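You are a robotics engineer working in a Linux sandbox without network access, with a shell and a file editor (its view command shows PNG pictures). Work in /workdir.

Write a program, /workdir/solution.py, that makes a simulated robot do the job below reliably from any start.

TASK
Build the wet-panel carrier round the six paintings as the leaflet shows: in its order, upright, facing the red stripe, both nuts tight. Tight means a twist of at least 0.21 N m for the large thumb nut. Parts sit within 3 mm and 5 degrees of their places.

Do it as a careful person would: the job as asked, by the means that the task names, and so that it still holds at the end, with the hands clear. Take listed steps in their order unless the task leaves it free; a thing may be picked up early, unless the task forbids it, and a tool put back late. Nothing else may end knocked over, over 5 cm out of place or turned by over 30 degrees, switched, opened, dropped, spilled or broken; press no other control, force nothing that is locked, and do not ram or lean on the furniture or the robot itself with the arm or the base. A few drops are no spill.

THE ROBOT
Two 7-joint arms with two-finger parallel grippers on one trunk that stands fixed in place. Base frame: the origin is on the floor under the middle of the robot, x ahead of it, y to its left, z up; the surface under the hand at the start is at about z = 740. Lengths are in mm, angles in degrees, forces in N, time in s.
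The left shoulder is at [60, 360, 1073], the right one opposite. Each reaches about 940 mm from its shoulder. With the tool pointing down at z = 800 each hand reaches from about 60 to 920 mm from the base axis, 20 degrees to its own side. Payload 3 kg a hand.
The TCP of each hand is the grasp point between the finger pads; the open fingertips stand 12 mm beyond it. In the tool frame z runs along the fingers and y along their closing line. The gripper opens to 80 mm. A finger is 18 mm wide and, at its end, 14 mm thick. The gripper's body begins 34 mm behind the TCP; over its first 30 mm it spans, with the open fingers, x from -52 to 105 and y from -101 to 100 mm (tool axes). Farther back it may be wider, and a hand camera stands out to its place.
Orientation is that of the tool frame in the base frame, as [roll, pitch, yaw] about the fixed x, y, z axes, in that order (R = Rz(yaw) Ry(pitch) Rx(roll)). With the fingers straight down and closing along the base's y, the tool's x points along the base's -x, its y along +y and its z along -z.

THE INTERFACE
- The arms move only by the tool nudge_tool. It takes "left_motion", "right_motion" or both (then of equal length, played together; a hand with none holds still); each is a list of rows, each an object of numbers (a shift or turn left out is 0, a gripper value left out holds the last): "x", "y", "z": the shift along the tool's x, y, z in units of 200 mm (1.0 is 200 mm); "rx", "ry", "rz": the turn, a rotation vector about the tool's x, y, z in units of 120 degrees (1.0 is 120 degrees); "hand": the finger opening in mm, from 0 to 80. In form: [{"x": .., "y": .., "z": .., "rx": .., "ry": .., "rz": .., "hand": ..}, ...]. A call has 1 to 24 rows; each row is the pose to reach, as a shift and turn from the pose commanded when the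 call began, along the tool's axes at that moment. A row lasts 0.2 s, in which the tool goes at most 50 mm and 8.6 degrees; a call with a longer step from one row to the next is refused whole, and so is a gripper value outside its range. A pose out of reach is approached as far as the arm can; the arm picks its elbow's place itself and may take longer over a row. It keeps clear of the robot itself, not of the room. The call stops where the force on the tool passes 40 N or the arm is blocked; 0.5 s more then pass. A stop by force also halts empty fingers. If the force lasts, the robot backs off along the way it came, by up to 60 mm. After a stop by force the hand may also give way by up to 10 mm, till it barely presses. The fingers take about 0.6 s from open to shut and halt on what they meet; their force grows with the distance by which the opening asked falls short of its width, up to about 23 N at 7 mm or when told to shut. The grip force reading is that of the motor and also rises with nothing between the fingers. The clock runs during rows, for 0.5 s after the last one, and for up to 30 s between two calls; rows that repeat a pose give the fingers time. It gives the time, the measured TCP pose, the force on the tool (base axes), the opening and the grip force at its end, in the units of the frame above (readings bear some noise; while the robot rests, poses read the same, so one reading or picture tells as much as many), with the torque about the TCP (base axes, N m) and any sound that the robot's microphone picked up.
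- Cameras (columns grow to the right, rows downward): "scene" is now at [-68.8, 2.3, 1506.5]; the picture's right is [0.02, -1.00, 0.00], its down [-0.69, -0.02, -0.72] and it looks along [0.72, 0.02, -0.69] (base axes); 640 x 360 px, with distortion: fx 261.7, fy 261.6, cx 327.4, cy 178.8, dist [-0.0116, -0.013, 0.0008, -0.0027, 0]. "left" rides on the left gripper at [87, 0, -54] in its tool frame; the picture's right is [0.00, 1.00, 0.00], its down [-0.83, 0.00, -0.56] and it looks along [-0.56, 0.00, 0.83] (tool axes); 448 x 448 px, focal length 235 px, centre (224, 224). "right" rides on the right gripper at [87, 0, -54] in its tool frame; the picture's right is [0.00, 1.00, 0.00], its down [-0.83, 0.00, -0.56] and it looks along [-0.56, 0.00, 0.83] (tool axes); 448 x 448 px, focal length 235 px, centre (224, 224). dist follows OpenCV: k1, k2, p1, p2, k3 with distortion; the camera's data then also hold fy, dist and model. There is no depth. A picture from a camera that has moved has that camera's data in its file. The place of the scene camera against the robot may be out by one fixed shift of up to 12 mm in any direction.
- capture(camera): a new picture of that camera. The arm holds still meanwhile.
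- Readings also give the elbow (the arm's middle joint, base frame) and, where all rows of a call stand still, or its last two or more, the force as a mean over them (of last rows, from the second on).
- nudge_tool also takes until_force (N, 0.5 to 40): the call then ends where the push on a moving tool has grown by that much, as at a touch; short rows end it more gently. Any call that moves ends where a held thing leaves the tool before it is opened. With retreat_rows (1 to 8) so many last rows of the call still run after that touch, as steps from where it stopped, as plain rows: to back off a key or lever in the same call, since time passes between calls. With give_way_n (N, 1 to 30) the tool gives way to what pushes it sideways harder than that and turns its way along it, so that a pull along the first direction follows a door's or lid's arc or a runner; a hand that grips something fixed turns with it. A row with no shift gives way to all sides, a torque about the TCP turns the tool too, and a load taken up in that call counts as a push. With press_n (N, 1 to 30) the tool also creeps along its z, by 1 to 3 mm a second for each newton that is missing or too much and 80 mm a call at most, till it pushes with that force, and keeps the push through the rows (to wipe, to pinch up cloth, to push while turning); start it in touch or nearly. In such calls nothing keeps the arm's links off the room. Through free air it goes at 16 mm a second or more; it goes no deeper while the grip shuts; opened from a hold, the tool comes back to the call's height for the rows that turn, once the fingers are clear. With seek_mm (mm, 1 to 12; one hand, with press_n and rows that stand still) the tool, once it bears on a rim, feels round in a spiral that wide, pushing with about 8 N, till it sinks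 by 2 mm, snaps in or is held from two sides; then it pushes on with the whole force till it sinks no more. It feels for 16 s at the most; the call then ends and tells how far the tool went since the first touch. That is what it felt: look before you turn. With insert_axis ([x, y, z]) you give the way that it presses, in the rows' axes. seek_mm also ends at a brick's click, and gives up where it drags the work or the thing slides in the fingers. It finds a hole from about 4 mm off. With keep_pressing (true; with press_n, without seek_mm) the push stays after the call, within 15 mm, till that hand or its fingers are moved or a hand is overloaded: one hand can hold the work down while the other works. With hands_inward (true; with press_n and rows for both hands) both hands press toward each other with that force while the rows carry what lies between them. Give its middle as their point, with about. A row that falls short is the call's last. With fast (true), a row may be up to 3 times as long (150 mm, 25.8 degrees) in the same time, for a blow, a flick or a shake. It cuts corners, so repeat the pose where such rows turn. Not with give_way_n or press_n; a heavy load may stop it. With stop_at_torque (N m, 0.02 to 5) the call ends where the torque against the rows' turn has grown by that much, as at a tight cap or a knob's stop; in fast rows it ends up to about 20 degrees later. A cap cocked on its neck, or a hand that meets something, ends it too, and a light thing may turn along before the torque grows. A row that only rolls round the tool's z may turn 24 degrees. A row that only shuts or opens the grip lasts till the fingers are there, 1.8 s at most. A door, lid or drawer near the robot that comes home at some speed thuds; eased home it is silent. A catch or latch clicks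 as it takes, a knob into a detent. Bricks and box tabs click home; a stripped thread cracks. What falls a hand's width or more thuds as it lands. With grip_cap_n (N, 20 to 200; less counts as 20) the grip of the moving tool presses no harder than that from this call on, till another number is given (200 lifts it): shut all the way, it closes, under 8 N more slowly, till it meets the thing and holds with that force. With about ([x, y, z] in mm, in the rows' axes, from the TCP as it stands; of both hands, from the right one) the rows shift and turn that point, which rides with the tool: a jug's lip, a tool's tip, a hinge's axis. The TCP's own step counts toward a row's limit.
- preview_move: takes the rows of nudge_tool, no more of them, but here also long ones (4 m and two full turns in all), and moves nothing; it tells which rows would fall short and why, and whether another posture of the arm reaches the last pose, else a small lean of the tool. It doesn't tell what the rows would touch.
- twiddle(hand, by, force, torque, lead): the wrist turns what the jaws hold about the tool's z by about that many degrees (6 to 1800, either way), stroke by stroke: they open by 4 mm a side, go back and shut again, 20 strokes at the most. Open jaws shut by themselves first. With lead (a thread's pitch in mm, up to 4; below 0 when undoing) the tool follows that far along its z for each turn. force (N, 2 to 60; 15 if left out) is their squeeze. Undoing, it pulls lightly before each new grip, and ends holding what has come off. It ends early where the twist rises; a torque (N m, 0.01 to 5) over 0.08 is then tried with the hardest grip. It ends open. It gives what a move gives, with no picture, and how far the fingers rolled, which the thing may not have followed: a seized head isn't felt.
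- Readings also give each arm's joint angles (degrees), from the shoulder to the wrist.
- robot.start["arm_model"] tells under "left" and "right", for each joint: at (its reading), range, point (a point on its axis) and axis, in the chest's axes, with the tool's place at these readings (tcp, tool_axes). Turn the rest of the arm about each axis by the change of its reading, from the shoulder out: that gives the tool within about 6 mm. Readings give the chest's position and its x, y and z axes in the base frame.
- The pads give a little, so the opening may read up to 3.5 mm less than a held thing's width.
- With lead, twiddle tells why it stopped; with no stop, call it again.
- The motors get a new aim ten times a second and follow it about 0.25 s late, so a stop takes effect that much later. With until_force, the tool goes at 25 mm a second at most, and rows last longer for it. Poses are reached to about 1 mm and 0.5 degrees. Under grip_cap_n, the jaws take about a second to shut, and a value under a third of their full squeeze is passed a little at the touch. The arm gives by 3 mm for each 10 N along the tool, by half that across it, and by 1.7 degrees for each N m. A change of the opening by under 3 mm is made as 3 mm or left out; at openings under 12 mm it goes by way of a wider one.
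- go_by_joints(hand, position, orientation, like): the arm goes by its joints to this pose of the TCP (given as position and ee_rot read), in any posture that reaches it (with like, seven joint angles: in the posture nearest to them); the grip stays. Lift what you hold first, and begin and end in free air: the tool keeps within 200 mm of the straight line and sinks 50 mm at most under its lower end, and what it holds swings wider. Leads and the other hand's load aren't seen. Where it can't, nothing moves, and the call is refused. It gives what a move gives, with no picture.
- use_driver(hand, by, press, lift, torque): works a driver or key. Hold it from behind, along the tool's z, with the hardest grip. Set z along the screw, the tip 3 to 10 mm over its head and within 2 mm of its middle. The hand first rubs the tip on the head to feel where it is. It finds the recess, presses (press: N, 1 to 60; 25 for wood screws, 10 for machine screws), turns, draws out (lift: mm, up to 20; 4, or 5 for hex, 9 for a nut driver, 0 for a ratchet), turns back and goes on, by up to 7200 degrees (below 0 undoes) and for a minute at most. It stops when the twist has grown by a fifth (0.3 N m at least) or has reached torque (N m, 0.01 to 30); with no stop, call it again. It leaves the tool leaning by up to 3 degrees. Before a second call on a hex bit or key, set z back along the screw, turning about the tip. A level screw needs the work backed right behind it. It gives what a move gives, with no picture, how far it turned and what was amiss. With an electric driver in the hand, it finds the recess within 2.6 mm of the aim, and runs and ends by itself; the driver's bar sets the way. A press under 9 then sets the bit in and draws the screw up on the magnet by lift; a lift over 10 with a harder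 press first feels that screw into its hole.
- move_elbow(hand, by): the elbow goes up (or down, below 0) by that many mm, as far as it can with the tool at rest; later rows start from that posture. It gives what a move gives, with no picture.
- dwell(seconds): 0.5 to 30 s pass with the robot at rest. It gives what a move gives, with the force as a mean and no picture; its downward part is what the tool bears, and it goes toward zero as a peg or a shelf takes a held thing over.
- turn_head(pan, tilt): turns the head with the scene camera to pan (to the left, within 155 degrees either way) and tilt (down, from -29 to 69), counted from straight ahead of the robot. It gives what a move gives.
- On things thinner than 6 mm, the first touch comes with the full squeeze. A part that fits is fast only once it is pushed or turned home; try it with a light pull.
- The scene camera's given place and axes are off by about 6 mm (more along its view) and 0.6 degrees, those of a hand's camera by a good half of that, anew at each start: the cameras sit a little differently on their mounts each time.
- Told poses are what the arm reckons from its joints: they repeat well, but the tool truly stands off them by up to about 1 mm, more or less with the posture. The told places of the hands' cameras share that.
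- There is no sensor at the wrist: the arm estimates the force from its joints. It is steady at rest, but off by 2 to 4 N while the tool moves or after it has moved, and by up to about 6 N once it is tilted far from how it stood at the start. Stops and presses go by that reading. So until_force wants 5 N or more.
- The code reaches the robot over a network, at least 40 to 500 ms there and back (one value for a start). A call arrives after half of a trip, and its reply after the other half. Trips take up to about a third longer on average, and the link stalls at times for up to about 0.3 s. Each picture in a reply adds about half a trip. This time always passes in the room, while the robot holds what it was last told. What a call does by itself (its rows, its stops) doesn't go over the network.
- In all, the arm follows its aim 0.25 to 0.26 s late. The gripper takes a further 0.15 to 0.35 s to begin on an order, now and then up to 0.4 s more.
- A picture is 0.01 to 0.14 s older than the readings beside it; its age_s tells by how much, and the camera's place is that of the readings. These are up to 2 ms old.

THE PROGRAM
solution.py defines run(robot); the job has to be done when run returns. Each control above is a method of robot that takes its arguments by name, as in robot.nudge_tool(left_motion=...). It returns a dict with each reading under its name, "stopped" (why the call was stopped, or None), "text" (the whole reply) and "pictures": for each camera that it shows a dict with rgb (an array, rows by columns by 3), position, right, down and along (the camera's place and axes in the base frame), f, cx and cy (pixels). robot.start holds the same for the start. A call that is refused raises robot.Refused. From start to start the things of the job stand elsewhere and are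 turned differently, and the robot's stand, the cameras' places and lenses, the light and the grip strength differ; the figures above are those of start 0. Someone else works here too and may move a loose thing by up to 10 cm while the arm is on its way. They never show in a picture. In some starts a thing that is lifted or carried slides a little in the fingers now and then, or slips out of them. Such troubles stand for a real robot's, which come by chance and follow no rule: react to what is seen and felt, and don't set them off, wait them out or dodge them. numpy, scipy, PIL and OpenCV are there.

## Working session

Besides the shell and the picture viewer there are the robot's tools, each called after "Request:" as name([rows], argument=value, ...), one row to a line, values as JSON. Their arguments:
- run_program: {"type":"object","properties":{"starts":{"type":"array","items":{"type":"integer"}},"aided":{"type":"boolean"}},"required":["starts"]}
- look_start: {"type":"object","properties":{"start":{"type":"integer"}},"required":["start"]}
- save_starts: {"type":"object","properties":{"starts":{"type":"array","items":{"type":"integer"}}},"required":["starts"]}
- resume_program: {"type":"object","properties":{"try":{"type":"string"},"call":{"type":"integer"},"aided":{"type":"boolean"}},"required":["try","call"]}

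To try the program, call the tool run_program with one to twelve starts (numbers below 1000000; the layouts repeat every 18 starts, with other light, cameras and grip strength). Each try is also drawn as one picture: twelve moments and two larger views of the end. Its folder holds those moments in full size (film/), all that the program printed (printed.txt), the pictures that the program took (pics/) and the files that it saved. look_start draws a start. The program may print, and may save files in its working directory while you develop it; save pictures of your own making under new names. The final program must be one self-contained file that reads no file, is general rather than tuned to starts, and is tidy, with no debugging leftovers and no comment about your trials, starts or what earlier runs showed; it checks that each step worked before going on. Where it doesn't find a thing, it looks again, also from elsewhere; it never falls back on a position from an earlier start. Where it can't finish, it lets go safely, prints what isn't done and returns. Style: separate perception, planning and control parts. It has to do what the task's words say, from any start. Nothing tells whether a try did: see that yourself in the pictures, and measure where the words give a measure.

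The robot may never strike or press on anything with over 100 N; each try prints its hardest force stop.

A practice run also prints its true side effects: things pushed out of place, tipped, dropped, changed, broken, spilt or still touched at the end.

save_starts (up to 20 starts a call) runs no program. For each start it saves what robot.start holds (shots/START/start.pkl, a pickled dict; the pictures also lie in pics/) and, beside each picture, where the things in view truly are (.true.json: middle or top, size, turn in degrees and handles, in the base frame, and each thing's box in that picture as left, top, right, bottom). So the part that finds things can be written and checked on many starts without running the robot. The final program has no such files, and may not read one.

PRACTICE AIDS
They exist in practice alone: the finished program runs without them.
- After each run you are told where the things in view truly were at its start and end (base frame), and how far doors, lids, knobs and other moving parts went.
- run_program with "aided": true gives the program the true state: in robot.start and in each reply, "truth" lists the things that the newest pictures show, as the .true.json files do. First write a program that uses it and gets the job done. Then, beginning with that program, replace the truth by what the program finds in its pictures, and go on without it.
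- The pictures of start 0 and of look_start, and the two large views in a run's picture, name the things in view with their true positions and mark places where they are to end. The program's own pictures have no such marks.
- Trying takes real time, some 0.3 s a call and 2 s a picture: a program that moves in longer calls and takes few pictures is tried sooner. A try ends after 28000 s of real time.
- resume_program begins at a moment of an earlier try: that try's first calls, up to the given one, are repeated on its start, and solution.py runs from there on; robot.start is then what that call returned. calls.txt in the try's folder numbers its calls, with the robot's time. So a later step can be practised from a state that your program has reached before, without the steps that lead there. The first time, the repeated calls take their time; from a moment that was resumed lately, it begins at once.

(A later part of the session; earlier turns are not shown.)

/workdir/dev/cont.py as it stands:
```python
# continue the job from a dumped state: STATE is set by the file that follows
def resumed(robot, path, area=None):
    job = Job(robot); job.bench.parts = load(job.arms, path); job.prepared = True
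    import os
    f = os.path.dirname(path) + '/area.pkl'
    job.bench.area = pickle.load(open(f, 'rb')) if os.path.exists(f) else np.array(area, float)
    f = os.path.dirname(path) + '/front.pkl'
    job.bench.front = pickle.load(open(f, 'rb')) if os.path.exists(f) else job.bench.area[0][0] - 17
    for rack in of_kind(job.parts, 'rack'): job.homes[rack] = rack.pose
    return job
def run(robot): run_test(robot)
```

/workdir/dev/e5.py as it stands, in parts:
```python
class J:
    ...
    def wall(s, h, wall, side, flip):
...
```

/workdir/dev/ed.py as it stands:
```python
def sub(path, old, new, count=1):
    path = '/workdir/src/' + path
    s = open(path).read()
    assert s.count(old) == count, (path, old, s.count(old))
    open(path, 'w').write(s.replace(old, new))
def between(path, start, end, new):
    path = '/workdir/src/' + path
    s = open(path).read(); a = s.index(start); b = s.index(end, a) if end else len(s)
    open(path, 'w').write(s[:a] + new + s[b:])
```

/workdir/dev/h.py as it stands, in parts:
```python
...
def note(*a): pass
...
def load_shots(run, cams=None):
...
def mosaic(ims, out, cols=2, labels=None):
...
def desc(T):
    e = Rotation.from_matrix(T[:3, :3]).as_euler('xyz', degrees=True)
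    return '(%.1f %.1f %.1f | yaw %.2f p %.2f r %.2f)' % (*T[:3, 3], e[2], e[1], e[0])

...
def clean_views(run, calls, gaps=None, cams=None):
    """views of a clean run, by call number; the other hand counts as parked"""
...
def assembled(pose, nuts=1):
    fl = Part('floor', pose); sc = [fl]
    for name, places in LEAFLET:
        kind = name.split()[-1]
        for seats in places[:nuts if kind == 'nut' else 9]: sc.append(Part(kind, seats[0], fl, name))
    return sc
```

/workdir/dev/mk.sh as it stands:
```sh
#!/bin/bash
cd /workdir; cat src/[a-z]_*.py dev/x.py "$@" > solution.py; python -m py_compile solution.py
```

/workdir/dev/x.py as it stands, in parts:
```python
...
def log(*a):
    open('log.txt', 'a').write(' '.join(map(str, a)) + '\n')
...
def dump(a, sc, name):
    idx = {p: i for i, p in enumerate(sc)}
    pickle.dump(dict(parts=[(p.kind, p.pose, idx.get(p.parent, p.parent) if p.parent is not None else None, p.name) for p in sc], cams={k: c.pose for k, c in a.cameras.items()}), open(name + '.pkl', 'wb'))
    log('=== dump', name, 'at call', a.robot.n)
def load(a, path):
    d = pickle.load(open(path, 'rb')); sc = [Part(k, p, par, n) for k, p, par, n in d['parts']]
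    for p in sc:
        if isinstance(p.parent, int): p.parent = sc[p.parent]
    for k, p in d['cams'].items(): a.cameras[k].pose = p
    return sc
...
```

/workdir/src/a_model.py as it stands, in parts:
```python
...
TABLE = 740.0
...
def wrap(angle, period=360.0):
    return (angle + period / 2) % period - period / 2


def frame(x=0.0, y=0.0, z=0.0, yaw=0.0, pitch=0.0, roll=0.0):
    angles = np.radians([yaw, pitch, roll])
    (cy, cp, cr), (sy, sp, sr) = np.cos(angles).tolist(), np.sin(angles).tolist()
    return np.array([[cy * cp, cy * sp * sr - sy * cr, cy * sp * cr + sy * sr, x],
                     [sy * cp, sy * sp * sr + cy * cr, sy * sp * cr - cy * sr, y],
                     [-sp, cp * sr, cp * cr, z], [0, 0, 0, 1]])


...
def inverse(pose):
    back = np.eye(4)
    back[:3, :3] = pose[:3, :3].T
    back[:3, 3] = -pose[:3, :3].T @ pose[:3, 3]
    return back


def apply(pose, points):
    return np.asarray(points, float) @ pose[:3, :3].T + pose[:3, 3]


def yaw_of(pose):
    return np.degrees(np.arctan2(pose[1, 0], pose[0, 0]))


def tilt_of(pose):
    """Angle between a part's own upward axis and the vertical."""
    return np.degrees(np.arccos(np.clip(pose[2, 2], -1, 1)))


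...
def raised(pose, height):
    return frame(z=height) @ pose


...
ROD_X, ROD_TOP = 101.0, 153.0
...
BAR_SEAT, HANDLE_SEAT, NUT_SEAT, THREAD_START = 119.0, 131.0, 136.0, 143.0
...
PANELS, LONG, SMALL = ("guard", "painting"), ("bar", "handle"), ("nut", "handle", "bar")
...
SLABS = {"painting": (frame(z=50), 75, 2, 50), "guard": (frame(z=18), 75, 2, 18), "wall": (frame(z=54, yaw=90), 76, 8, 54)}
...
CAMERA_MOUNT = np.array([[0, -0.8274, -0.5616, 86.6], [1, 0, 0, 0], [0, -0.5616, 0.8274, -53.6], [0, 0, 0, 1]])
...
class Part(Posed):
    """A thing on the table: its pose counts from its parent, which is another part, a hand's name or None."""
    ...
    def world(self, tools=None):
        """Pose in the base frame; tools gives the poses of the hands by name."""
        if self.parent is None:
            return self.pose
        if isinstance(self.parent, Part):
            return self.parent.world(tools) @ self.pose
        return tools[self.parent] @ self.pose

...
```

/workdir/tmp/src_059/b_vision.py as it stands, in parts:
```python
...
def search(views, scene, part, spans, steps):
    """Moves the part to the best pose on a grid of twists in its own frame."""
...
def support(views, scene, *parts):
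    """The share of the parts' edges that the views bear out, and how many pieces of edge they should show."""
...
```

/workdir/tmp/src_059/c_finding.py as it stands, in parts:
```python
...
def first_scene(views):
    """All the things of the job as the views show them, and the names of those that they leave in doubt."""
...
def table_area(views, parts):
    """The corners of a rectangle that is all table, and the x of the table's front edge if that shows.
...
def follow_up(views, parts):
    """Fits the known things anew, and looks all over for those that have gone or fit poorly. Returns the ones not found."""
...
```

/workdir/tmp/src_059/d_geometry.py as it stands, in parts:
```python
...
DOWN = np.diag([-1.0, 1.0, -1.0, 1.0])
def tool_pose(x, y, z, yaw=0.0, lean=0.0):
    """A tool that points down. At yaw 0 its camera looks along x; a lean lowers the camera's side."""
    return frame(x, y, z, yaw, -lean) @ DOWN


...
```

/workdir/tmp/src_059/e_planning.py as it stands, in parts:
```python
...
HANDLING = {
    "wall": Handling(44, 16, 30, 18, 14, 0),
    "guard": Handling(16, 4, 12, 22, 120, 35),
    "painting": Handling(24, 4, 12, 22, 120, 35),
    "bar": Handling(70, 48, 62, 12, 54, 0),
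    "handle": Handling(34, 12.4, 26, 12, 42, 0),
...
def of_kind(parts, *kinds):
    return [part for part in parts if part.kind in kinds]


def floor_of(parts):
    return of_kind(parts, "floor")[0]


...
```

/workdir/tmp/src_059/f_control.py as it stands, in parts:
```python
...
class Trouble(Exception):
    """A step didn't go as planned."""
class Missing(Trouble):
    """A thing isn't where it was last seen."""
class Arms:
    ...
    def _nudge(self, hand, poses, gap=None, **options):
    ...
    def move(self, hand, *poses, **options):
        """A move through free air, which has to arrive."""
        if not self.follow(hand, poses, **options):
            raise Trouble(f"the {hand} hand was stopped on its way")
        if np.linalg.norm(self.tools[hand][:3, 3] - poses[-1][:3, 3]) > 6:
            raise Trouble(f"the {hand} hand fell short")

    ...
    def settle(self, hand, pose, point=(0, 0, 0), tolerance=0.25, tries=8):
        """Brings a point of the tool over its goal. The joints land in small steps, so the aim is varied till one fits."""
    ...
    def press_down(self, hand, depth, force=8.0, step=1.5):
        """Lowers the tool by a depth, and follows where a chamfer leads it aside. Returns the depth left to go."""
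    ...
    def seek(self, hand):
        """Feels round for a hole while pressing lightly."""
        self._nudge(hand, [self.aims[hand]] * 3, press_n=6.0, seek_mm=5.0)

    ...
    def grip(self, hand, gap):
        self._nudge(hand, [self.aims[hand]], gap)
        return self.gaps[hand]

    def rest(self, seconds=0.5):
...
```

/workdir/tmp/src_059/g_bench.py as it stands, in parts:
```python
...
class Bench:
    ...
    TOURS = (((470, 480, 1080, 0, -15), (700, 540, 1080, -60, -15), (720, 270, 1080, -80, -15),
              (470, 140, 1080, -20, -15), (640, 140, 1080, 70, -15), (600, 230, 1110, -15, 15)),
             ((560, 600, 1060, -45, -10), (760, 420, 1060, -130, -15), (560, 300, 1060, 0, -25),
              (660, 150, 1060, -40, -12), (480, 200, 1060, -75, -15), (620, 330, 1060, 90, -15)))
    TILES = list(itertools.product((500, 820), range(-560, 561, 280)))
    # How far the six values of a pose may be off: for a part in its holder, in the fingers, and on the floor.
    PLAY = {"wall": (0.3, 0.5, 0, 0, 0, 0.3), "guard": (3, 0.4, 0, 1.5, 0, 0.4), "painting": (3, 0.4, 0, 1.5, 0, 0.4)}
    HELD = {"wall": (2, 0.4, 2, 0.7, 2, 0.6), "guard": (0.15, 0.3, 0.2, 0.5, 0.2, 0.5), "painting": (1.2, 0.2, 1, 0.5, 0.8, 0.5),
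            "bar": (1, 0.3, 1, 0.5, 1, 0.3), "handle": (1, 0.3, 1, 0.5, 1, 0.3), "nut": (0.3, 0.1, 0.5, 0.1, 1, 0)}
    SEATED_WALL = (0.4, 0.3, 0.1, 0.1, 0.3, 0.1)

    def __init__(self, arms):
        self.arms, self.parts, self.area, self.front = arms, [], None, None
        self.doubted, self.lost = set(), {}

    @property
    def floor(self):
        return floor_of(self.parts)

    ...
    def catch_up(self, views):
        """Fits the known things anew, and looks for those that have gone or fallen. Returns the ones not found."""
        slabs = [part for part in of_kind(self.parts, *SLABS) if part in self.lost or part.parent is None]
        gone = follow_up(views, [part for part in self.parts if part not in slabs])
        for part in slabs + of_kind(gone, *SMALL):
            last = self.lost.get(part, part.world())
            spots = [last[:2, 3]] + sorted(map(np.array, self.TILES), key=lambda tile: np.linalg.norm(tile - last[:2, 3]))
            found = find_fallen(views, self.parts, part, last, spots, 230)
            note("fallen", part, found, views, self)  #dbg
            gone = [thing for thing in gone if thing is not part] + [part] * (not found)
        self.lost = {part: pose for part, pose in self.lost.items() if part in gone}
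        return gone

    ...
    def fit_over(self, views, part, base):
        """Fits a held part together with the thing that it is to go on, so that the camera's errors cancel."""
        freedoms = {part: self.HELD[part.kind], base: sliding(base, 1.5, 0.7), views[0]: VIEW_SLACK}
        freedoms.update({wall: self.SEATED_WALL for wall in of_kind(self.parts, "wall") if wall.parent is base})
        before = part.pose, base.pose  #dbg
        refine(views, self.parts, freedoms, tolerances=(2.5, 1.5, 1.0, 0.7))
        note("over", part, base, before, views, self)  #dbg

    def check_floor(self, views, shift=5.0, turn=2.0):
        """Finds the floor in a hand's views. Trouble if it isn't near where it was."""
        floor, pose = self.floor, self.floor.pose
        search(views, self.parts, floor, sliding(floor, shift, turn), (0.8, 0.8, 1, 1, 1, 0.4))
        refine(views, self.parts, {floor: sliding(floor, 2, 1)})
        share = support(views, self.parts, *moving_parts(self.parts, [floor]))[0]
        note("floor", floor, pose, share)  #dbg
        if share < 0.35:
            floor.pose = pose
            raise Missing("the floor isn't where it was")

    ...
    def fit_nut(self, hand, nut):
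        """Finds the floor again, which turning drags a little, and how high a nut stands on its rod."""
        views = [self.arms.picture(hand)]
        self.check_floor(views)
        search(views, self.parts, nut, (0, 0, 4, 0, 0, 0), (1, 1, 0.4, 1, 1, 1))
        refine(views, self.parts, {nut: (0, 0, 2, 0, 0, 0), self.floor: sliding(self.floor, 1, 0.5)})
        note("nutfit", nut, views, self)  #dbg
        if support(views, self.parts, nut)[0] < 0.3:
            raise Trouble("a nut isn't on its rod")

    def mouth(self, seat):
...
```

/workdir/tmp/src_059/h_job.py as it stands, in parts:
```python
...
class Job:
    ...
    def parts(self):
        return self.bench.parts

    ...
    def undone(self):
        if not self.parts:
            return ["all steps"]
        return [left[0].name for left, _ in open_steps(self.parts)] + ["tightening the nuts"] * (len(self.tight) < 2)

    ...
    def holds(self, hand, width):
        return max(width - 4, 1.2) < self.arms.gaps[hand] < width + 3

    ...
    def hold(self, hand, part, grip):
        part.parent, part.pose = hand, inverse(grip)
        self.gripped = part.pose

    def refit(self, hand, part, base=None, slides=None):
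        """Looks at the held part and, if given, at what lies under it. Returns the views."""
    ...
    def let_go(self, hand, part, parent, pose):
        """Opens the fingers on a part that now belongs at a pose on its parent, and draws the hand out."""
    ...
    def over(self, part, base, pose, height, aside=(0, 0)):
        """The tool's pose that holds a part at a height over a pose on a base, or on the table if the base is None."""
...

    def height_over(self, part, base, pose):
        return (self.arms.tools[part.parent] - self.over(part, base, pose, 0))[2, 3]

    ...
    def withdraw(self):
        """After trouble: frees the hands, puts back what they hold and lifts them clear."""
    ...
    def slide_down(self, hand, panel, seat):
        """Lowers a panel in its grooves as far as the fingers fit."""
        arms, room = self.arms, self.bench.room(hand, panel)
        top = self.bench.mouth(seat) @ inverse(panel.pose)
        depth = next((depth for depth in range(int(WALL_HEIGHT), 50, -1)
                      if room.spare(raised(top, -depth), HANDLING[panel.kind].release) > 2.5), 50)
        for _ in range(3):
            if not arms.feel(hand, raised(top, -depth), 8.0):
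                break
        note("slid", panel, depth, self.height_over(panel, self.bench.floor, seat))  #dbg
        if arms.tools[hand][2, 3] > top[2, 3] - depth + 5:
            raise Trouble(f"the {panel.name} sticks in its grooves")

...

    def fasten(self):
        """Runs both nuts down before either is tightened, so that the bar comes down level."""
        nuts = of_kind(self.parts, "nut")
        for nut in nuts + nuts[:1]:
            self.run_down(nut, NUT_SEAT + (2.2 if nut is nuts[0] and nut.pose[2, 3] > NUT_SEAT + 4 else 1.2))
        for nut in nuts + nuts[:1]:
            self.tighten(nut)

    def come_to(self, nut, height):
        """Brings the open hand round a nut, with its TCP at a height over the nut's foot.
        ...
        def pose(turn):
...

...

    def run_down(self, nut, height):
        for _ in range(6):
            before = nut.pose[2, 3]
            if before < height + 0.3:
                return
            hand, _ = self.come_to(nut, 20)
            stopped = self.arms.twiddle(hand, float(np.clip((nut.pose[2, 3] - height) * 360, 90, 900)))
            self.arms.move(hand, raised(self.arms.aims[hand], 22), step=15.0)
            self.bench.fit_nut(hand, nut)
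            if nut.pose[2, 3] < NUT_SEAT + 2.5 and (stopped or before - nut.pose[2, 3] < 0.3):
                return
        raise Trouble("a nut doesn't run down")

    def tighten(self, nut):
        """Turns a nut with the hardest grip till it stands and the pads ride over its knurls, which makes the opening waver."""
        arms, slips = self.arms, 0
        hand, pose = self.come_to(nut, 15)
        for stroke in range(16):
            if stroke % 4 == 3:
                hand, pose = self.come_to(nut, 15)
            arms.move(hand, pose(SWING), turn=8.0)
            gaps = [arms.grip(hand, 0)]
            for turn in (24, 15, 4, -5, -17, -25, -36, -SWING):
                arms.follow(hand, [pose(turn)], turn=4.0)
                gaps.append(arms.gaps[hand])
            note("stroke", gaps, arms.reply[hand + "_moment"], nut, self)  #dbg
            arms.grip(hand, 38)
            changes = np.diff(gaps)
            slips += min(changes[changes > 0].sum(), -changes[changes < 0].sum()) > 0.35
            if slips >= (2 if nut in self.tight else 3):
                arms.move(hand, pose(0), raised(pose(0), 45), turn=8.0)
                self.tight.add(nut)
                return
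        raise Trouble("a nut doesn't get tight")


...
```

```bash
cd /workdir; cp -r src tmp/src_061; cd dev; python - <<'E'
from ed import *
G='g_bench.py'; J='h_job.py'; F='f_control.py'
sub(G,'"nut": (0.3, 0.1, 0.5, 0.1, 1, 0)}\n    SEATED_WALL = (0.4, 0.3, 0.1, 0.1, 0.3, 0.1)',
 '"nut": (0.6, 0.2, 0.35, 0.1, 0.7, 0)}\n    SEATED = {"wall": (0.4, 0.3, 0.1, 0.1, 0.3, 0.1), "bar": (0.7, 0.7, 0.1, 0, 0, 0.4), "handle": (0.7, 0.7, 0.1, 0, 0, 0.4)}')
sub(G,'{wall: self.SEATED_WALL for wall in of_kind(self.parts, "wall") if wall.parent is base}','{thing: self.SEATED[thing.kind] for thing in of_kind(self.parts, *self.SEATED) if thing.parent is base}')
sub(G,'''        slabs = [part for part in of_kind(self.parts, *SLABS) if part in self.lost or part.parent is None]
        gone = follow_up(views, [part for part in self.parts if part not in slabs])
        for part in slabs + of_kind(gone, *SMALL):
''','''        strays = [part for part in self.parts if part in self.lost and part.parent or part.kind in SLABS and not part.parent]
        gone = follow_up(views, [part for part in self.parts if part not in strays])
        for part in strays + of_kind(gone, *SMALL):
''')
sub(G,'''        if support(views, self.parts, nut)[0] < 0.3:
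            raise Trouble("a nut isn't on its rod")
''','')
sub(G,'''    def check_floor(self, views,''','''    def fit_touch(self, hand, part, drop):
        """Takes in that a held part hangs lower than it seemed. A picture's error lies mostly along its line of sight."""
        sight = part.pose[:3, 3] - CAMERA_MOUNT[:3, 3]
        part.pose = frame(*sight * drop / -(self.arms.tools[hand][2, :3] @ sight)) @ part.pose

    def check_floor(self, views,''')
sub(F,'seek_mm=5.0','seek_mm=4.0')
between(J,'''        for _ in range(3):
            arms.move(hand, self.over(nut, floor, start, above + 14)''','''    def fasten(self):''','''        for attempt in range(4):
            arms.move(hand, self.over(nut, floor, start, above + 14), step=10.0)
            self.refit(hand, nut, floor)
            arms.settle(hand, self.over(nut, floor, start, above + 2.5), apply(nut.pose, (0, 0, 0)), 0.35, 5)
            arms.press_down(hand, self.height_over(nut, floor, start) + 0.5, 6.0, 1.5)
            left = self.height_over(nut, floor, start)
            drop = left - above + 0.5
            if attempt % 2 == 0 and 1.2 < abs(drop) < 5:
                self.bench.fit_touch(hand, nut, drop)
                self.gripped = nut.pose
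            elif left > 3:
                arms.seek(hand)
            note("nut", attempt, left, self.height_over(nut, floor, start))  #dbg
            if self.height_over(nut, floor, start) < 3:
                self.refit(hand, nut, floor)
                miss = inverse(floor.pose @ start) @ nut.world(arms.tools)
                note("nutmiss", miss[:3, 3], tilt_of(miss))  #dbg
                if np.linalg.norm(miss[:2, 3]) > 3.5 or tilt_of(miss) > 7:
                    raise Trouble("a nut has gone down beside its rod")
                return self.let_go(hand, nut, floor, start)
            arms.move(hand, raised(arms.aims[hand], 8), step=5.0)
        raise Trouble("a nut doesn't go on its rod")

''')
sub(J,'''    def run_down(self, nut, height):''','''    def shut_on(self, hand, nut):
        """Shuts the fingers where a nut should stand on its rod. If they don't meet it, it counts as lost."""
        self.arms.grip(hand, 0)
        if not self.holds(hand, HANDLING["nut"].width):
            self.bench.lost[nut] = nut.world()
            raise Missing("a nut isn't on its rod")

    def run_down(self, nut, height):''')
sub(J,'''            hand, _ = self.come_to(nut, 20)
''','''            hand, _ = self.come_to(nut, 20)
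            self.shut_on(hand, nut)
            self.arms.grip(hand, 40)
''')
sub(J,'''            gaps = [arms.grip(hand, 0)]
''','''            self.shut_on(hand, nut)
            gaps = [arms.gaps[hand]]
''')
E
grep -n "\.grip(" ../src/h_job.py | grep "= " ; grep -n "SEATED" ../src/*.py | cut -c1-120; grep -h "N stroke" ../runs/059*/log.txt | awk '{print $3}' | tr -d '[,' | sort -n | sed -n '1p;$p'
```

```text
../src/g_bench.py:31:    SEATED = {"wall": (0.4, 0.3, 0.1, 0.1, 0.3, 0.1), "bar": (0.7, 0.7, 0.1, 0, 0, 0.4), "handle": 
../src/g_bench.py:166:        freedoms.update({thing: self.SEATED[thing.kind] for thing in of_kind(self.parts, *self.SEA
26.5
27.3
```

```bash
cd /workdir/dev; python - <<'E'
from ed import *
sub('f_control.py','''        self._nudge(hand, [self.aims[hand]], gap)
        return self.gaps[hand]
''','''        self._nudge(hand, [self.aims[hand]], gap)
''')
E
cat > t112.py <<'E'
from h import *
run='060_start183'
V,cams=clean_views(run,12); parts,missing=first_scene(V); area,front=table_area(V,parts)
for p in parts: print(p.name,desc(p.pose) if p.parent is None else '')
yaw=9+180*(abs(wrap(yaw_of(floor_of(parts).pose)-9))>90)
W,_=clean_views(run,[660],[27],cams); print(desc(W[0].tools['right']))
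sc=[p for p in parts if p.kind in('leaflet','rack','stand')]+assembled(frame(631,11,TABLE,yaw),0)
fl=floor_of(sc); s=np.sign(np.cos(np.radians(yaw)))
sc.append(Part('nut',frame(-101*s,0,THREAD_START),fl)); T=W[0].tools['right']
sc.append(Part('nut',frame(*T[:2,3],TABLE,yaw_of(T@DOWN))))
idx={p:i for i,p in enumerate(sc)}; os.makedirs('../tmp/s183',exist_ok=True)
pickle.dump(dict(parts=[(p.kind,p.pose,idx.get(p.parent),p.name) for p in sc],cams={k:c.pose for k,c in cams.items()}),open('../tmp/s183/c.pkl','wb'))
pickle.dump(area,open('../tmp/s183/area.pkl','wb')); pickle.dump(front,open('../tmp/s183/front.pkl','wb')); print(yaw)
E
python t112.py; grep -n '"nut"' ../src/e_planning.py | head
```

```text
floor (631.2 10.2 740.0 | yaw 9.09 p 0.00 r 0.00)
rack (646.7 -225.9 740.0 | yaw -81.07 p 0.00 r 0.00)
guard 
orange painting 
purple painting 
green painting 
rack (632.4 235.6 740.0 | yaw -81.10 p 0.00 r 0.00)
guard 
blue painting 
red painting 
yellow painting 
handle (470.1 299.8 740.0 | yaw 88.19 p 0.00 r 0.00)
bar (433.3 -5.0 740.0 | yaw 88.57 p 0.00 r 0.00)
stand (588.6 405.4 740.0 | yaw -76.74 p 0.00 r 0.00)
wall 
stand (513.7 -440.3 740.0 | yaw 66.42 p 0.00 r 0.00)
wall 
nut (508.2 -144.0 740.0 | yaw 0.00 p 0.00 r 0.00)
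nut (629.4 -511.3 740.0 | yaw 0.00 p 0.00 r 0.00)
leaflet (938.5 54.3 740.0 | yaw -101.97 p 0.00 r 0.00)
(630.1 -510.8 766.1 | yaw -179.88 p 0.04 r -179.98)
9
21:    "nut": Handling(44, 27, 38, 12, 25, 7),
32:            ("nut", [[frame(side * ROD_X, 0, NUT_SEAT, turn) for turn in range(0, 360, 45)] for side in (-1, 1)])]
48:    "nut": grip_list(range(0, 360, 15), (0, 0, 14, 0), (2, -1, 16, 14), (2, 1, 16, -14), (4, 2, 17, -28)),
304:    spots = [frame(x, y, TABLE, yaw) for x, y in grid for yaw in ([0] if part.kind == "nut" else (90, 60, 120, 0))]
```

```bash
cd /workdir/dev; cat > e63.py <<'E'
def test(robot):
    job = resumed(robot, '/workdir/tmp/s183/c.pkl'); a = job.arms; h = 'right'; floor = job.bench.floor
    nut = job.parts[-1]; job.origin = (None, nut.pose); job.hold(h, nut, tool_pose(0, 0, 14, 0, 0))
    start = frame(ROD_X, 0, THREAD_START)
    try:
        job.refit(h, nut, floor)
        miss = inverse(floor.pose @ start) @ nut.world(a.tools)
        note("nutmiss", miss[:3, 3], tilt_of(miss))
        raise Trouble('test')
    except Trouble as t:
        note('trouble', t); job.withdraw()
    job.ATTEMPTS = 5
    job.run(); log('N undone', job.undone())
E
./mk.sh dev/y.py dev/cont.py dev/e63.py
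```

```text
(no output)
```

Request:
resume_program(try="060_start183", call=681, aided=true)

```text
start 183: the program ran to its end; ended at 1781 s after 324 calls; force stops 0; side effects: none; picture: runs/062_start183/film.png
truly, at the start (base frame, mm): carrier floor middle [631.0, 11.0, 816.0], turned 9.0 degrees; grooved end wall middle [589.0, 406.0, 805.0], turned -77.0 degrees; plywood guard middle [553.0, 224.0, 763.0], turned -81.0 degrees; grooved end wall middle [513.0, -439.0, 805.0], turned 66.0 degrees; plywood guard middle [567.0, -238.0, 763.0], turned -81.0 degrees; landscape painting middle [666.0, -222.0, 795.0], turned -81.0 degrees; landscape painting middle [593.0, 230.0, 795.0], turned -81.0 degrees; landscape painting middle [725.0, -213.0, 795.0], turned -81.0 degrees; landscape painting middle [712.0, 248.0, 795.0], turned -81.0 degrees; landscape painting middle [607.0, -232.0, 795.0], turned -81.0 degrees; landscape painting middle [652.0, 239.0, 795.0], turned -81.0 degrees; clamping bar middle [433.0, -4.0, 746.0], turned -92.0 degrees; carrying handle middle [471.0, 300.0, 767.0], turned 88.0 degrees; large thumb nut middle [508.0, -143.0, 747.0], turned 0.0 degrees; large thumb nut middle [629.0, -510.0, 747.0], turned 38.0 degrees; mortised block middle [513.0, -439.0, 748.0], turned -114.0 degrees
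truly, at the end (base frame, mm): carrier floor middle [628.0, 6.0, 816.0], turned 11.0 degrees; grooved end wall middle [552.0, -9.0, 804.0], turned 11.0 degrees; plywood guard middle [617.0, 68.0, 773.0], turned -169.0 degrees; grooved end wall middle [705.0, 21.0, 804.0], turned -169.0 degrees; landscape painting middle [621.0, 51.0, 805.0], turned 11.0 degrees; landscape painting middle [624.0, 32.0, 805.0], turned 11.0 degrees; landscape painting middle [634.0, -20.0, 805.0], turned 11.0 degrees; landscape painting middle [637.0, -39.0, 805.0], turned 11.0 degrees; clamping bar middle [628.0, 6.0, 865.0], turned -169.0 degrees; carrying handle middle [629.0, 6.0, 898.0], turned 11.0 degrees; large thumb nut middle [529.0, -13.0, 884.0], turned -25.0 degrees; large thumb nut middle [727.0, 25.0, 884.0], turned 56.0 degrees; mortised block middle [513.0, -439.0, 748.0], turned -114.0 degrees
```

```bash
cd /workdir; cat runs/062_start183/printed.txt; grep "^N" runs/062_start183/log.txt | grep -v "stroke" | cut -c1-170 | head -70
```

```text
N held nut k 0 [0. 0.] [0. 0. 0.] T d[-1.6 -0.1  0.7] yaw 43.8 tilt 5
N !!!! trouble the nut doesn't show in the fingers ['refit', 'fit_held']
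N held nut k 8 [0.17 0.7 ] [ 2.5  2.3 14.9] T d[ 2.  -0.1 -1.1] yaw 46.0 tilt 15
N hold nut k 0 [0.91 0.91] [-0.3  0.1  0.5] T d[ 2.6  0.2 -0.7] yaw 44.9 tilt 1
N hold nut k 0 [0.94 0.94] [-0.4  0.2  0.4] T d[ 1.7  0.  -0.7] yaw 44.9 tilt 1
N lowered nut 0.7 0.1
N survey [] ['rack', np.float64(0.9)] ['rack', np.float64(0.93)] ['stand', np.float64(0.93)] ['stand', np.float64(0.91)] ['floor', np.float64(0.79)] ['nut', np.float64(0.
N    [('rack', 647, -226, -81), ('rack', 633, 236, -81), ('stand', 589, 405, -77), ('stand', 514, -440, 66), ('leaflet', 939, 54, -102), ('floor', 625, 10, 11), ('nut', 6
N == choice nut right 0.3 (0, 0) call 71
N sight nut base [-0.4  0.3  0. ] own  [ 0.83 20.98] T d[-0.7  0.8  0. ] yaw 44.9 tilt 0
N hold nut k 0 [0.95 0.95] [ 0.5 -0.  -0.4] T d[-0.5 -0.2  0.2] yaw 44.8 tilt 0
N hold nut k 0 [0.93 0.93] [ 0.5 -0.  -0.5] T d[-0.  -0.5  0.3] yaw 44.6 tilt 0
N over nut [ 0.4 -0.  -0.   0.  -0.5 -0. ] 0.94 base [ 0.6  0.3 -0. ] T d[-0.1 -0.7  0.3] yaw 44.6 tilt 0
N nut 0 -0.2 -0.2
N hold nut k 0 [0.97 0.97] [ 0.2  0.1 -0.2] T d[0.1 0.3 0.3] yaw 44.6 tilt 0
N over nut [ 0.2 -0.   0.1 -0.  -0.1 -0. ] 0.99 base [0.3 0.3 0. ] T d[0.2 0.1 0.3] yaw 44.6 tilt 0
N nutmiss [-0.9  0.4 -0.3] 0.4
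N nutfit 143.3 [ 0.57 27.31] T d[-0.8  0.3 -0.3] yaw 88.6 tilt 0
N nutfit 140.7 [ 0.59 27.1 ] T d[-0.6  1.4 -0.7] yaw 87.4 tilt 0
N nutfit 140.7 [ 0.57 27.17] T d[-0.7  1.1 -0.7] yaw 87.5 tilt 0
N nutfit 138.0 [ 0.54 25.86] T d[-0.6  1.   0. ] yaw 86.2 tilt 0
N nutfit 142.4 [ 0.73 26.68] T d[-1.7  0.1  0.6] yaw 44.1 tilt 0
N floor [-1.8  0.  -0.4] 0.72 T d[-0.1  0.3 -0.5] yaw -0.5 tilt 0
N nutfit 140.2 [ 0.83 26.69] T d[-0.   0.  -0.2] yaw 45.5 tilt 0
N floor [ 2.  -0.6  0.1] 0.79 T d[-2.2  0.5 -0.5] yaw -0.6 tilt 0
N nutfit 139.5 [ 0.67 26.61] T d[-2.1  0.2  0.5] yaw 45.4 tilt 0
N floor [-1.8  0.2 -0.2] 0.75 T d[-0.4 -0.4 -0.5] yaw -0.4 tilt 0
N nutfit 137.9 [ 0.84 22.77] T d[ 0.9 -0.3  0.1] yaw -79.4 tilt 0
N floor [ 2.1 -0.6  0.1] 0.79 T d[-2.3 -0.1 -0.5] yaw -0.5 tilt 0
N nutfit 137.2 [ 0.76 21.85] T d[-1.3 -0.3  0.8] yaw -79.5 tilt 0
N nutfit 137.3 [ 0.77 25.45] T d[-0.4  0.1  0.7] yaw 14.0 tilt 0
N nutfit 138.3 [ 0.55 25.83] T d[-0.2  1.1 -0.3] yaw 85.9 tilt 0
N nutfit 136.1 [ 0.57 24.33] T d[-0.9  0.4  0.9] yaw 12.5 tilt 0
N nutfit 137.3 [ 0.49 25.83] T d[-0.7  0.6 -0.3] yaw 12.5 tilt 0
N floor [ 2.2 -0.3  0.2] 0.71 T d[-1.9  0.3 -0.5] yaw 0.3 tilt 0
N nutfit 137.1 [ 0.67 23.56] T d[-1.8 -0.2  0.9] yaw 13.3 tilt 0
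N nutfit 136.2 [ 0.66 23.58] T d[-1.4  0.3  0.8] yaw -69.4 tilt 0
N nutfit 137.0 [ 0.59 25.85] T d[-0.9  1.   0. ] yaw -34.9 tilt 0
N undone []
```

```bash
cd /workdir; head -12 runs/062_start183/log.txt | cut -c1-220; cd dev; cat > t113.py <<'E'
from h import *
V,cams=load_shots('/workdir/runs/062_start183')
L=[l for l in open('/workdir/runs/062_start183/log.txt')]
k=[i for i,l in enumerate(L) if l.startswith('N nutmiss')][0]
n=int([l for l in L[:k] if 'capture' in l][-1].split()[-1])
mosaic([Image.fromarray(V[i].rgb.astype('uint8')) for i in (0,1,n)],'../tmp/m1.png',3)
E
python t113.py
```

```text
  #2 capture right shot 0
N held nut k 0 [0. 0.] [0. 0. 0.] T d[-1.6 -0.1  0.7] yaw 43.8 tilt 5
N !!!! trouble the nut doesn't show in the fingers ['refit', 'fit_held']
  #3 nudge l 1  [330.0, 619.7, 1100.2] [-179.9, -0.2, 180.0] F [0.0, 0.2, -0.8] M [0.02, -0.02, 0.01] gap 36.0 q [-42 -32  -2 146  -1  67 -43] t 1065.4 
  #4 nudge r 5 {'until_force': 20.0} [741.6, 37.3, 929.8] [-179.6, 7.9, -167.8] F [0.4, 0.2, -1.3] M [-0.11, -0.11, 0.02] gap 26.6 q [31 49  0 66 -4 57 20] t 1067.6 
  #5 nudge r 2  [741.4, 37.2, 976.3] [-179.5, 7.8, -167.8] F [1.6, 0.3, -1.5] M [-0.09, -0.02, 0.18] gap 26.6 q [31 47  0 64 -4 62 20] t 1068.8 
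  #6 go_by r 0 {'like': array([-15.,  13.,   0., 116.,  -0.,  51., -15.])} [630.1, -511.4, 977.7] [-179.8, -0.1, -179.9] F [0.3, 0.2, -1.5] M [-0.09, -0.17, 0.09] gap 26.6 q [-14  13  -1 116   0  51 -15] t 1071.3 
  #7 nudge r 5  [630.5, -510.6, 778.4] [-179.8, 0.1, -179.9] F [-0.9, 0.9, 1.6] M [-0.26, -0.27, 0.03] gap 26.6 q [-14  35  -1 117   1  28 -15] t 1073.0 
  #9 capture right shot 1
N held nut k 8 [0.17 0.7 ] [ 2.5  2.3 14.9] T d[ 2.  -0.1 -1.1] yaw 46.0 tilt 15
  #10 nudge r 2  [632.4, -510.9, 768.3] [-180.0, 14.3, -179.9] F [-1.7, -2.1, -0.6] M [0.12, -0.36, 0.22] gap 26.6 q [-21  36   6 125   5   6 -22] t 1075.7 
  #12 capture right shot 2Traceback (most recent call last):
  File "/workdir/dev/t113.py", line 6, in <module>
    mosaic([Image.fromarray(V[i].rgb.astype('uint8')) for i in (0,1,n)],'../tmp/m1.png',3)
    ~~~~~~^^^^^^^^^^^^^^^^^^^^^^^^^^^^^^^^^^^^^^^^^^^^^^^^^^^^^^^^^^^^^^^^^^^^^^^^^^^^^^^^
  File "/workdir/dev/h.py", line 58, in mosaic
    h = max(i.shape[0] for i in ims); w = max(i.shape[1] for i in ims)
  File "/workdir/dev/h.py", line 58, in <genexpr>
    h = max(i.shape[0] for i in ims); w = max(i.shape[1] for i in ims)
            ^^^^^^^
AttributeError: 'Image' object has no attribute 'shape'. Did you mean: 'save'?
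```

View /workdir/tmp/m1.png

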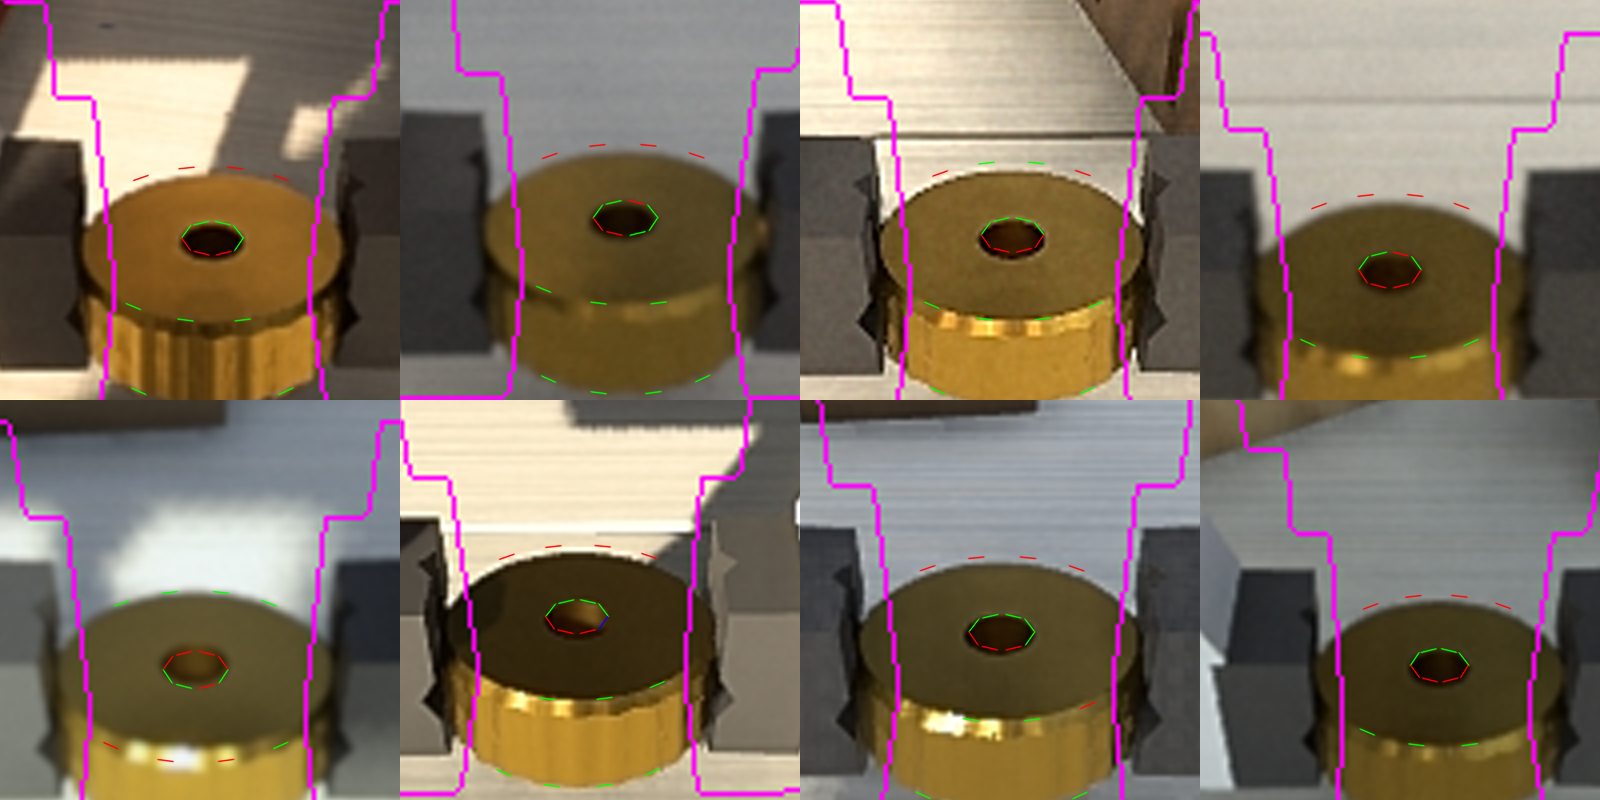

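```bash
cd /workdir/dev; sed -i "s/Image.fromarray(V\[i\].rgb.astype('uint8'))/V[i].rgb.astype('uint8')/" t113.py; python t113.py; grep -B8 "N nutmiss" ../runs/062_start183/log.txt | grep "#" | cut -c1-140
```

```text
  #90 nudge r 10 {'until_force': 6.0} [724.5, 30.1, 905.8] [-179.9, -0.6, -168.6] F [0.1, 0.0, -0.6] M [0.02, -0.2, 0.1] gap 26.6 q [30 53  
  #91 nudge r 1  [724.5, 30.1, 905.8] [-179.9, -0.6, -168.6] F [-0.2, -0.3, -1.0] M [0.02, -0.19, 0.1] gap 26.6 q [30 53  1 62 -1 66 19] t 1
  #92 nudge r 7 {'until_force': 6.0} [724.0, 30.0, 896.8] [-179.9, -0.5, -168.6] F [-2.0, -0.5, -1.7] M [-0.03, -0.3, 0.11] gap 26.6 q [30 5
  #94 capture right shot 19
```

View /workdir/tmp/m1.png

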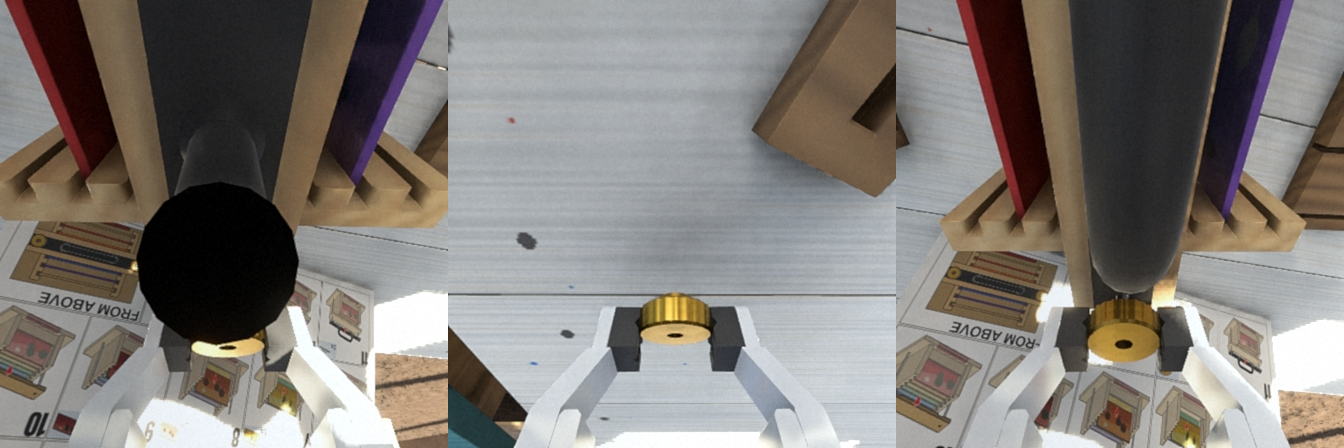

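```bash
cd /workdir; sed -n 1,168p src/e_planning.py
```

```text
# =====================================================================================
# Planning: grips, places and the site to build on
# =====================================================================================

Grip = namedtuple("Grip", "cost end pose")
Choice = namedtuple("Choice", "cost hand part grip seat")
Chore = namedtuple("Chore", "part goal")
Stroke = namedtuple("Stroke", "hand grip side shift poses")

# For each kind: the opening to come with, the width between the pads, the opening to let go with, the
# lift that frees it, and the heights above its seat at which it goes in and at which it may be let go.
Handling = namedtuple("Handling", "opening width release lift entry drop")
HANDLING = {
    "wall": Handling(44, 16, 30, 18, 14, 0),
    "guard": Handling(16, 4, 12, 22, 120, 35),
    "painting": Handling(24, 4, 12, 22, 120, 35),
    "bar": Handling(70, 48, 62, 12, 54, 0),
    "handle": Handling(34, 12.4, 26, 12, 42, 0),
    "nut": Handling(44, 27, 38, 12, 25, 7),
    "floor": Handling(36, 6, 30, 0, 0, 0),
}

# The leaflet's steps: the name of the part, and its places on the floor, each with the poses that fill it.
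LEAFLET = [("wall", [[frame(side * WALL_X, 0, FLOOR_TOP, 90 + 90 * side)] for side in (-1, 1)]),
           ("guard", [[frame(0, y, FLOOR_TOP, turn) for turn in (0, 180)] for y in GROOVE_Y[[0, -1]]])]
LEAFLET += [(colour + " painting", [[frame(0, y, FLOOR_TOP)]])
            for colour, y in zip(("purple", "blue", "green", "yellow", "orange", "red"), GROOVE_Y[1:])]
LEAFLET += [("bar", [[frame(0, 0, BAR_SEAT, turn) for turn in (0, 180)]]),
            ("handle", [[frame(0, 0, HANDLE_SEAT, turn) for turn in (0, 180)]]),
            ("nut", [[frame(side * ROD_X, 0, NUT_SEAT, turn) for turn in range(0, 360, 45)] for side in (-1, 1)])]


def grip_list(ends, *ways):
    """Grips from each end of a part. A way is a cost, a shift along the part, a height and a lean."""
    return sorted((Grip(cost, end, frame(yaw=end) @ tool_pose(shift, 0, height, 0, lean))
                   for end in ends for cost, shift, height, lean in ways), key=lambda grip: grip.cost)


GRIPS = {
    "wall": grip_list((90, -90), (0, -36, 88, 0), (1, -50, 88, 0), (2, 36, 88, 0), (3, -27, 107, 0), (4, -45, 100, 15)),
    "guard": grip_list((0, 180), (0, 0, 22, -20), (1.5, 76, 33, -55), (2, 78, 35, -48), (3, 79, 38, -38)),
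    "painting": grip_list((0, 180), (0, 0, 80, 0), (1, -20, 80, 0)),
    "bar": grip_list((0, 180), (0, -30, 13.5, 0), (0.5, -52, 13.5, 0), (0.5, -5, 13.5, 0), (1.5, 25, 13.5, 0),
                     (2, 52, 13.5, 0), (2, -48, 15.5, 15), (3, 45, 16.5, -30)),
    "handle": grip_list((0, 180), (0, -15, 46, 0), (0.5, 0, 46, 0), (1, -22, 46, 0), (1.5, 22, 46, 0), (2, -22, 46, 15)),
    "nut": grip_list(range(0, 360, 15), (0, 0, 14, 0), (2, -1, 16, 14), (2, 1, 16, -14), (4, 2, 17, -28)),
    "floor": grip_list(range(0, 360, 30), (0, 0, 143, 0), (1, 0, 143, -18), (2, 0, 143, -35), (2, 0, 150, 0)),
}
# Half the angle of one turn of a nut, and how far behind a drawn rod the floor's point of turning lies.
SWING = 44.0
TRAIL = 245.0


def middle_grip(grip):
    """The grip on a guard's middle that faces the same way as another grip."""
    return next(middle for middle in GRIPS["guard"] if middle.end == grip.end)


def empty_room(hand, parts, front=None):
    return Room(hand, parts, PARK, {name: 80.0 for name in HANDS}, front)


def strain(room, poses, opening, enough=12.0):
    """The cost of coming near the limits of reach and room at these poses; infinite beyond them."""
    reach = min(reach_left(room.hand, pose) for pose in poses)
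    if reach < 4:
        return np.inf
    spare = min(room.spare(pose, opening, loaded=False) for pose in poses)
    return np.inf if spare < 2 else (max(24 - reach, 0) / 10) ** 2 + (max(enough - spare, 0) / 5) ** 2


def backed(tool):
    """The pose from which a hand looks before it takes a thing, and to which it draws back afterwards."""
    return raised(tool @ frame(z=-25), 35)


def taking_poses(pose, grip, kind):
    tool = pose @ grip.pose
    return [tool, tool @ frame(z=-25), raised(tool @ frame(z=-25), 17), raised(tool, HANDLING[kind].lift + 15)]


def seating_strain(room, kind, grip, floor, seat):
    """The cost of bringing a part to its seat with a grip."""
    handling = HANDLING[kind]
    if floor is None:
        return strain(room, taking_poses(seat, grip, kind), handling.release)
    tool = floor @ seat @ (middle_grip(grip) if kind == "guard" else grip).pose
    return strain(room, [raised(tool, height) for height in (handling.drop, handling.entry)], handling.release, 4.0)


def choose(parts, part, seats, floor=None, moved=None):
    """The best hand, grip and seat for a part. The seats count from the floor's pose, or else lie on the table.

    moved is a holder that goes along with the part.
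    """
    best = Choice(np.inf, None, part, None, None)
    for hand in HANDS:
        room = empty_room(hand, [thing for thing in parts if not thing.rides_on(moved or part)])
        bias = np.linalg.norm(part.world()[:3, 3] - shoulder(hand)) / 2000
        for grip in GRIPS[part.kind]:
            if grip.cost + bias >= best.cost:
                break
            cost = grip.cost + bias + strain(room, taking_poses(part.world(), grip, part.kind), HANDLING[part.kind].opening)
            for seat in seats:
                total = cost + seating_strain(room, part.kind, grip, floor, seat) if cost < best.cost else np.inf
                if total < best.cost:
                    best = Choice(total, hand, part, grip, seat)
    return best


def of_kind(parts, *kinds):
    return [part for part in parts if part.kind in kinds]


def floor_of(parts):
    return of_kind(parts, "floor")[0]


def open_steps(parts):
    """The leaflet's steps that are still to do: the parts that are left for each, and its empty places."""
    floor = floor_of(parts)
    for name, places in LEAFLET:
        named = [part for part in parts if part.name == name]
        empty = [seats for seats in places
                 if not any(part.parent is floor and np.linalg.norm((part.pose - seats[0])[:2, 3]) < 8 for part in named)]
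        if empty:
            yield [part for part in named if part.parent is not floor], empty


def pairing(parts, left, places):
    """The cheapest way to share out the places of a step among the parts that are left for it."""
    floor = floor_of(parts).pose
    ways = [[choose(parts, part, seats, floor) for part, seats in zip(order, places)] for order in itertools.permutations(left)]
    return min(ways, key=lambda choices: sum(min(choice.cost, 1000) for choice in choices))


def next_choice(parts, left, places):
    return min(pairing(parts, left, places), key=lambda choice: choice.cost)


def turning_choice(parts, side):
    """The cost, the hand and the yaw on the floor about which it can turn a nut to and fro."""
    floor, answers = floor_of(parts).pose, []
    for hand, yaw in itertools.product(HANDS, (0, 180)):
        poses = [floor @ tool_pose(side * ROD_X, 0, NUT_SEAT + 20, yaw + turn) for turn in (-SWING, 0, SWING)]
        answers.append((strain(empty_room(hand, of_kind(parts, "leaflet")), poses, 38)
                        - min(reach_left(hand, pose) for pose in poses) / 2000, hand, yaw))
    return min(answers)


def rehearse(parts):
    """Puts the walls and panels among these parts in their places. Returns the cost, and the hand's boxes at the grips."""
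    total, boxes = sum(turning_choice(parts, side)[0] for side in (-1, 1)), []
    while total < np.inf:
        left, places = next(open_steps(parts), ([], []))
        if not left or left[0].kind in SMALL:
            break
        choice = next_choice(parts, left, places)
        total += choice.cost
        if choice.hand:
            taking = choice.part.world() @ choice.grip.pose
            boxes += [(taking, PALM_BOXES), (taking, finger_boxes(HANDLING[choice.part.kind].opening))]
            choice.part.parent, choice.part.pose = floor_of(parts), choice.seat
    return total, boxes
```

```bash
cd /workdir/dev; cat > t114.py <<'E'
import glob,re,pickle,sys,numpy as np
R=[]
lo=int(sys.argv[1]) if len(sys.argv)>1 else 45
for f in sorted(glob.glob('/workdir/runs/0[4-9]*/log.txt')):
    if int(f.split('/')[-2][:3])<lo: continue
    L=open(f).read().split('\n')
    for i,l in enumerate(L):
        if l.startswith('N nut '):
            j=i
            while not L[j].startswith('N over nut'): j-=1
            c=j
            while not L[c].startswith('N == choice'): c-=1
            d=pickle.load(open(f.replace('log.txt','c%s.pkl'%L[c].split()[-1]),'rb')); F=[p for p in d['parts'] if p[0]=='floor'][0][1]
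            seg=L[j:i]; moves=[x for x in seg if x.startswith('  #')]
            def pose(x):
                m=re.search(r'\[(-?[\d.]+), (-?[\d.]+), (-?[\d.]+)\] \[(-?[\d.]+), (-?[\d.]+), (-?[\d.]+)\]',x); return np.array(m.groups(),float)
            k=next(k for k,x in enumerate(moves) if 'until_force' in x); a=pose(moves[k-1]); b=pose(moves[-1])
            inward=F[:2,3]-a[:2]; ang=abs((a[5]-np.degrees(np.arctan2(inward[1],inward[0]))+180)%360-180)
            T=re.search(r'T d\[(.*?)\]',L[j])
            R.append((ang,a[4],any('seek' in x for x in moves),pose(moves[k])[2]-a[2],np.linalg.norm((b-a)[:2])))
R=np.array(R)
for a,b in ((0,20),(20,50),(50,110),(110,150),(150,181)):
    m=(R[:,0]>=a)&(R[:,0]<b); print(a,b,'n',m.sum(),'stopped',(R[m,3]>-9).sum(),'seek',int(R[m,2].sum()),'leaned',(abs(R[m,1])>5).sum())
E
python t114.py
```

```text
0 20 n 37 stopped 20 seek 17 leaned 0
20 50 n 12 stopped 8 seek 6 leaned 3
50 110 n 0 stopped 0 seek 0 leaned 0
110 150 n 9 stopped 5 seek 3 leaned 2
150 181 n 26 stopped 10 seek 6 leaned 0
```

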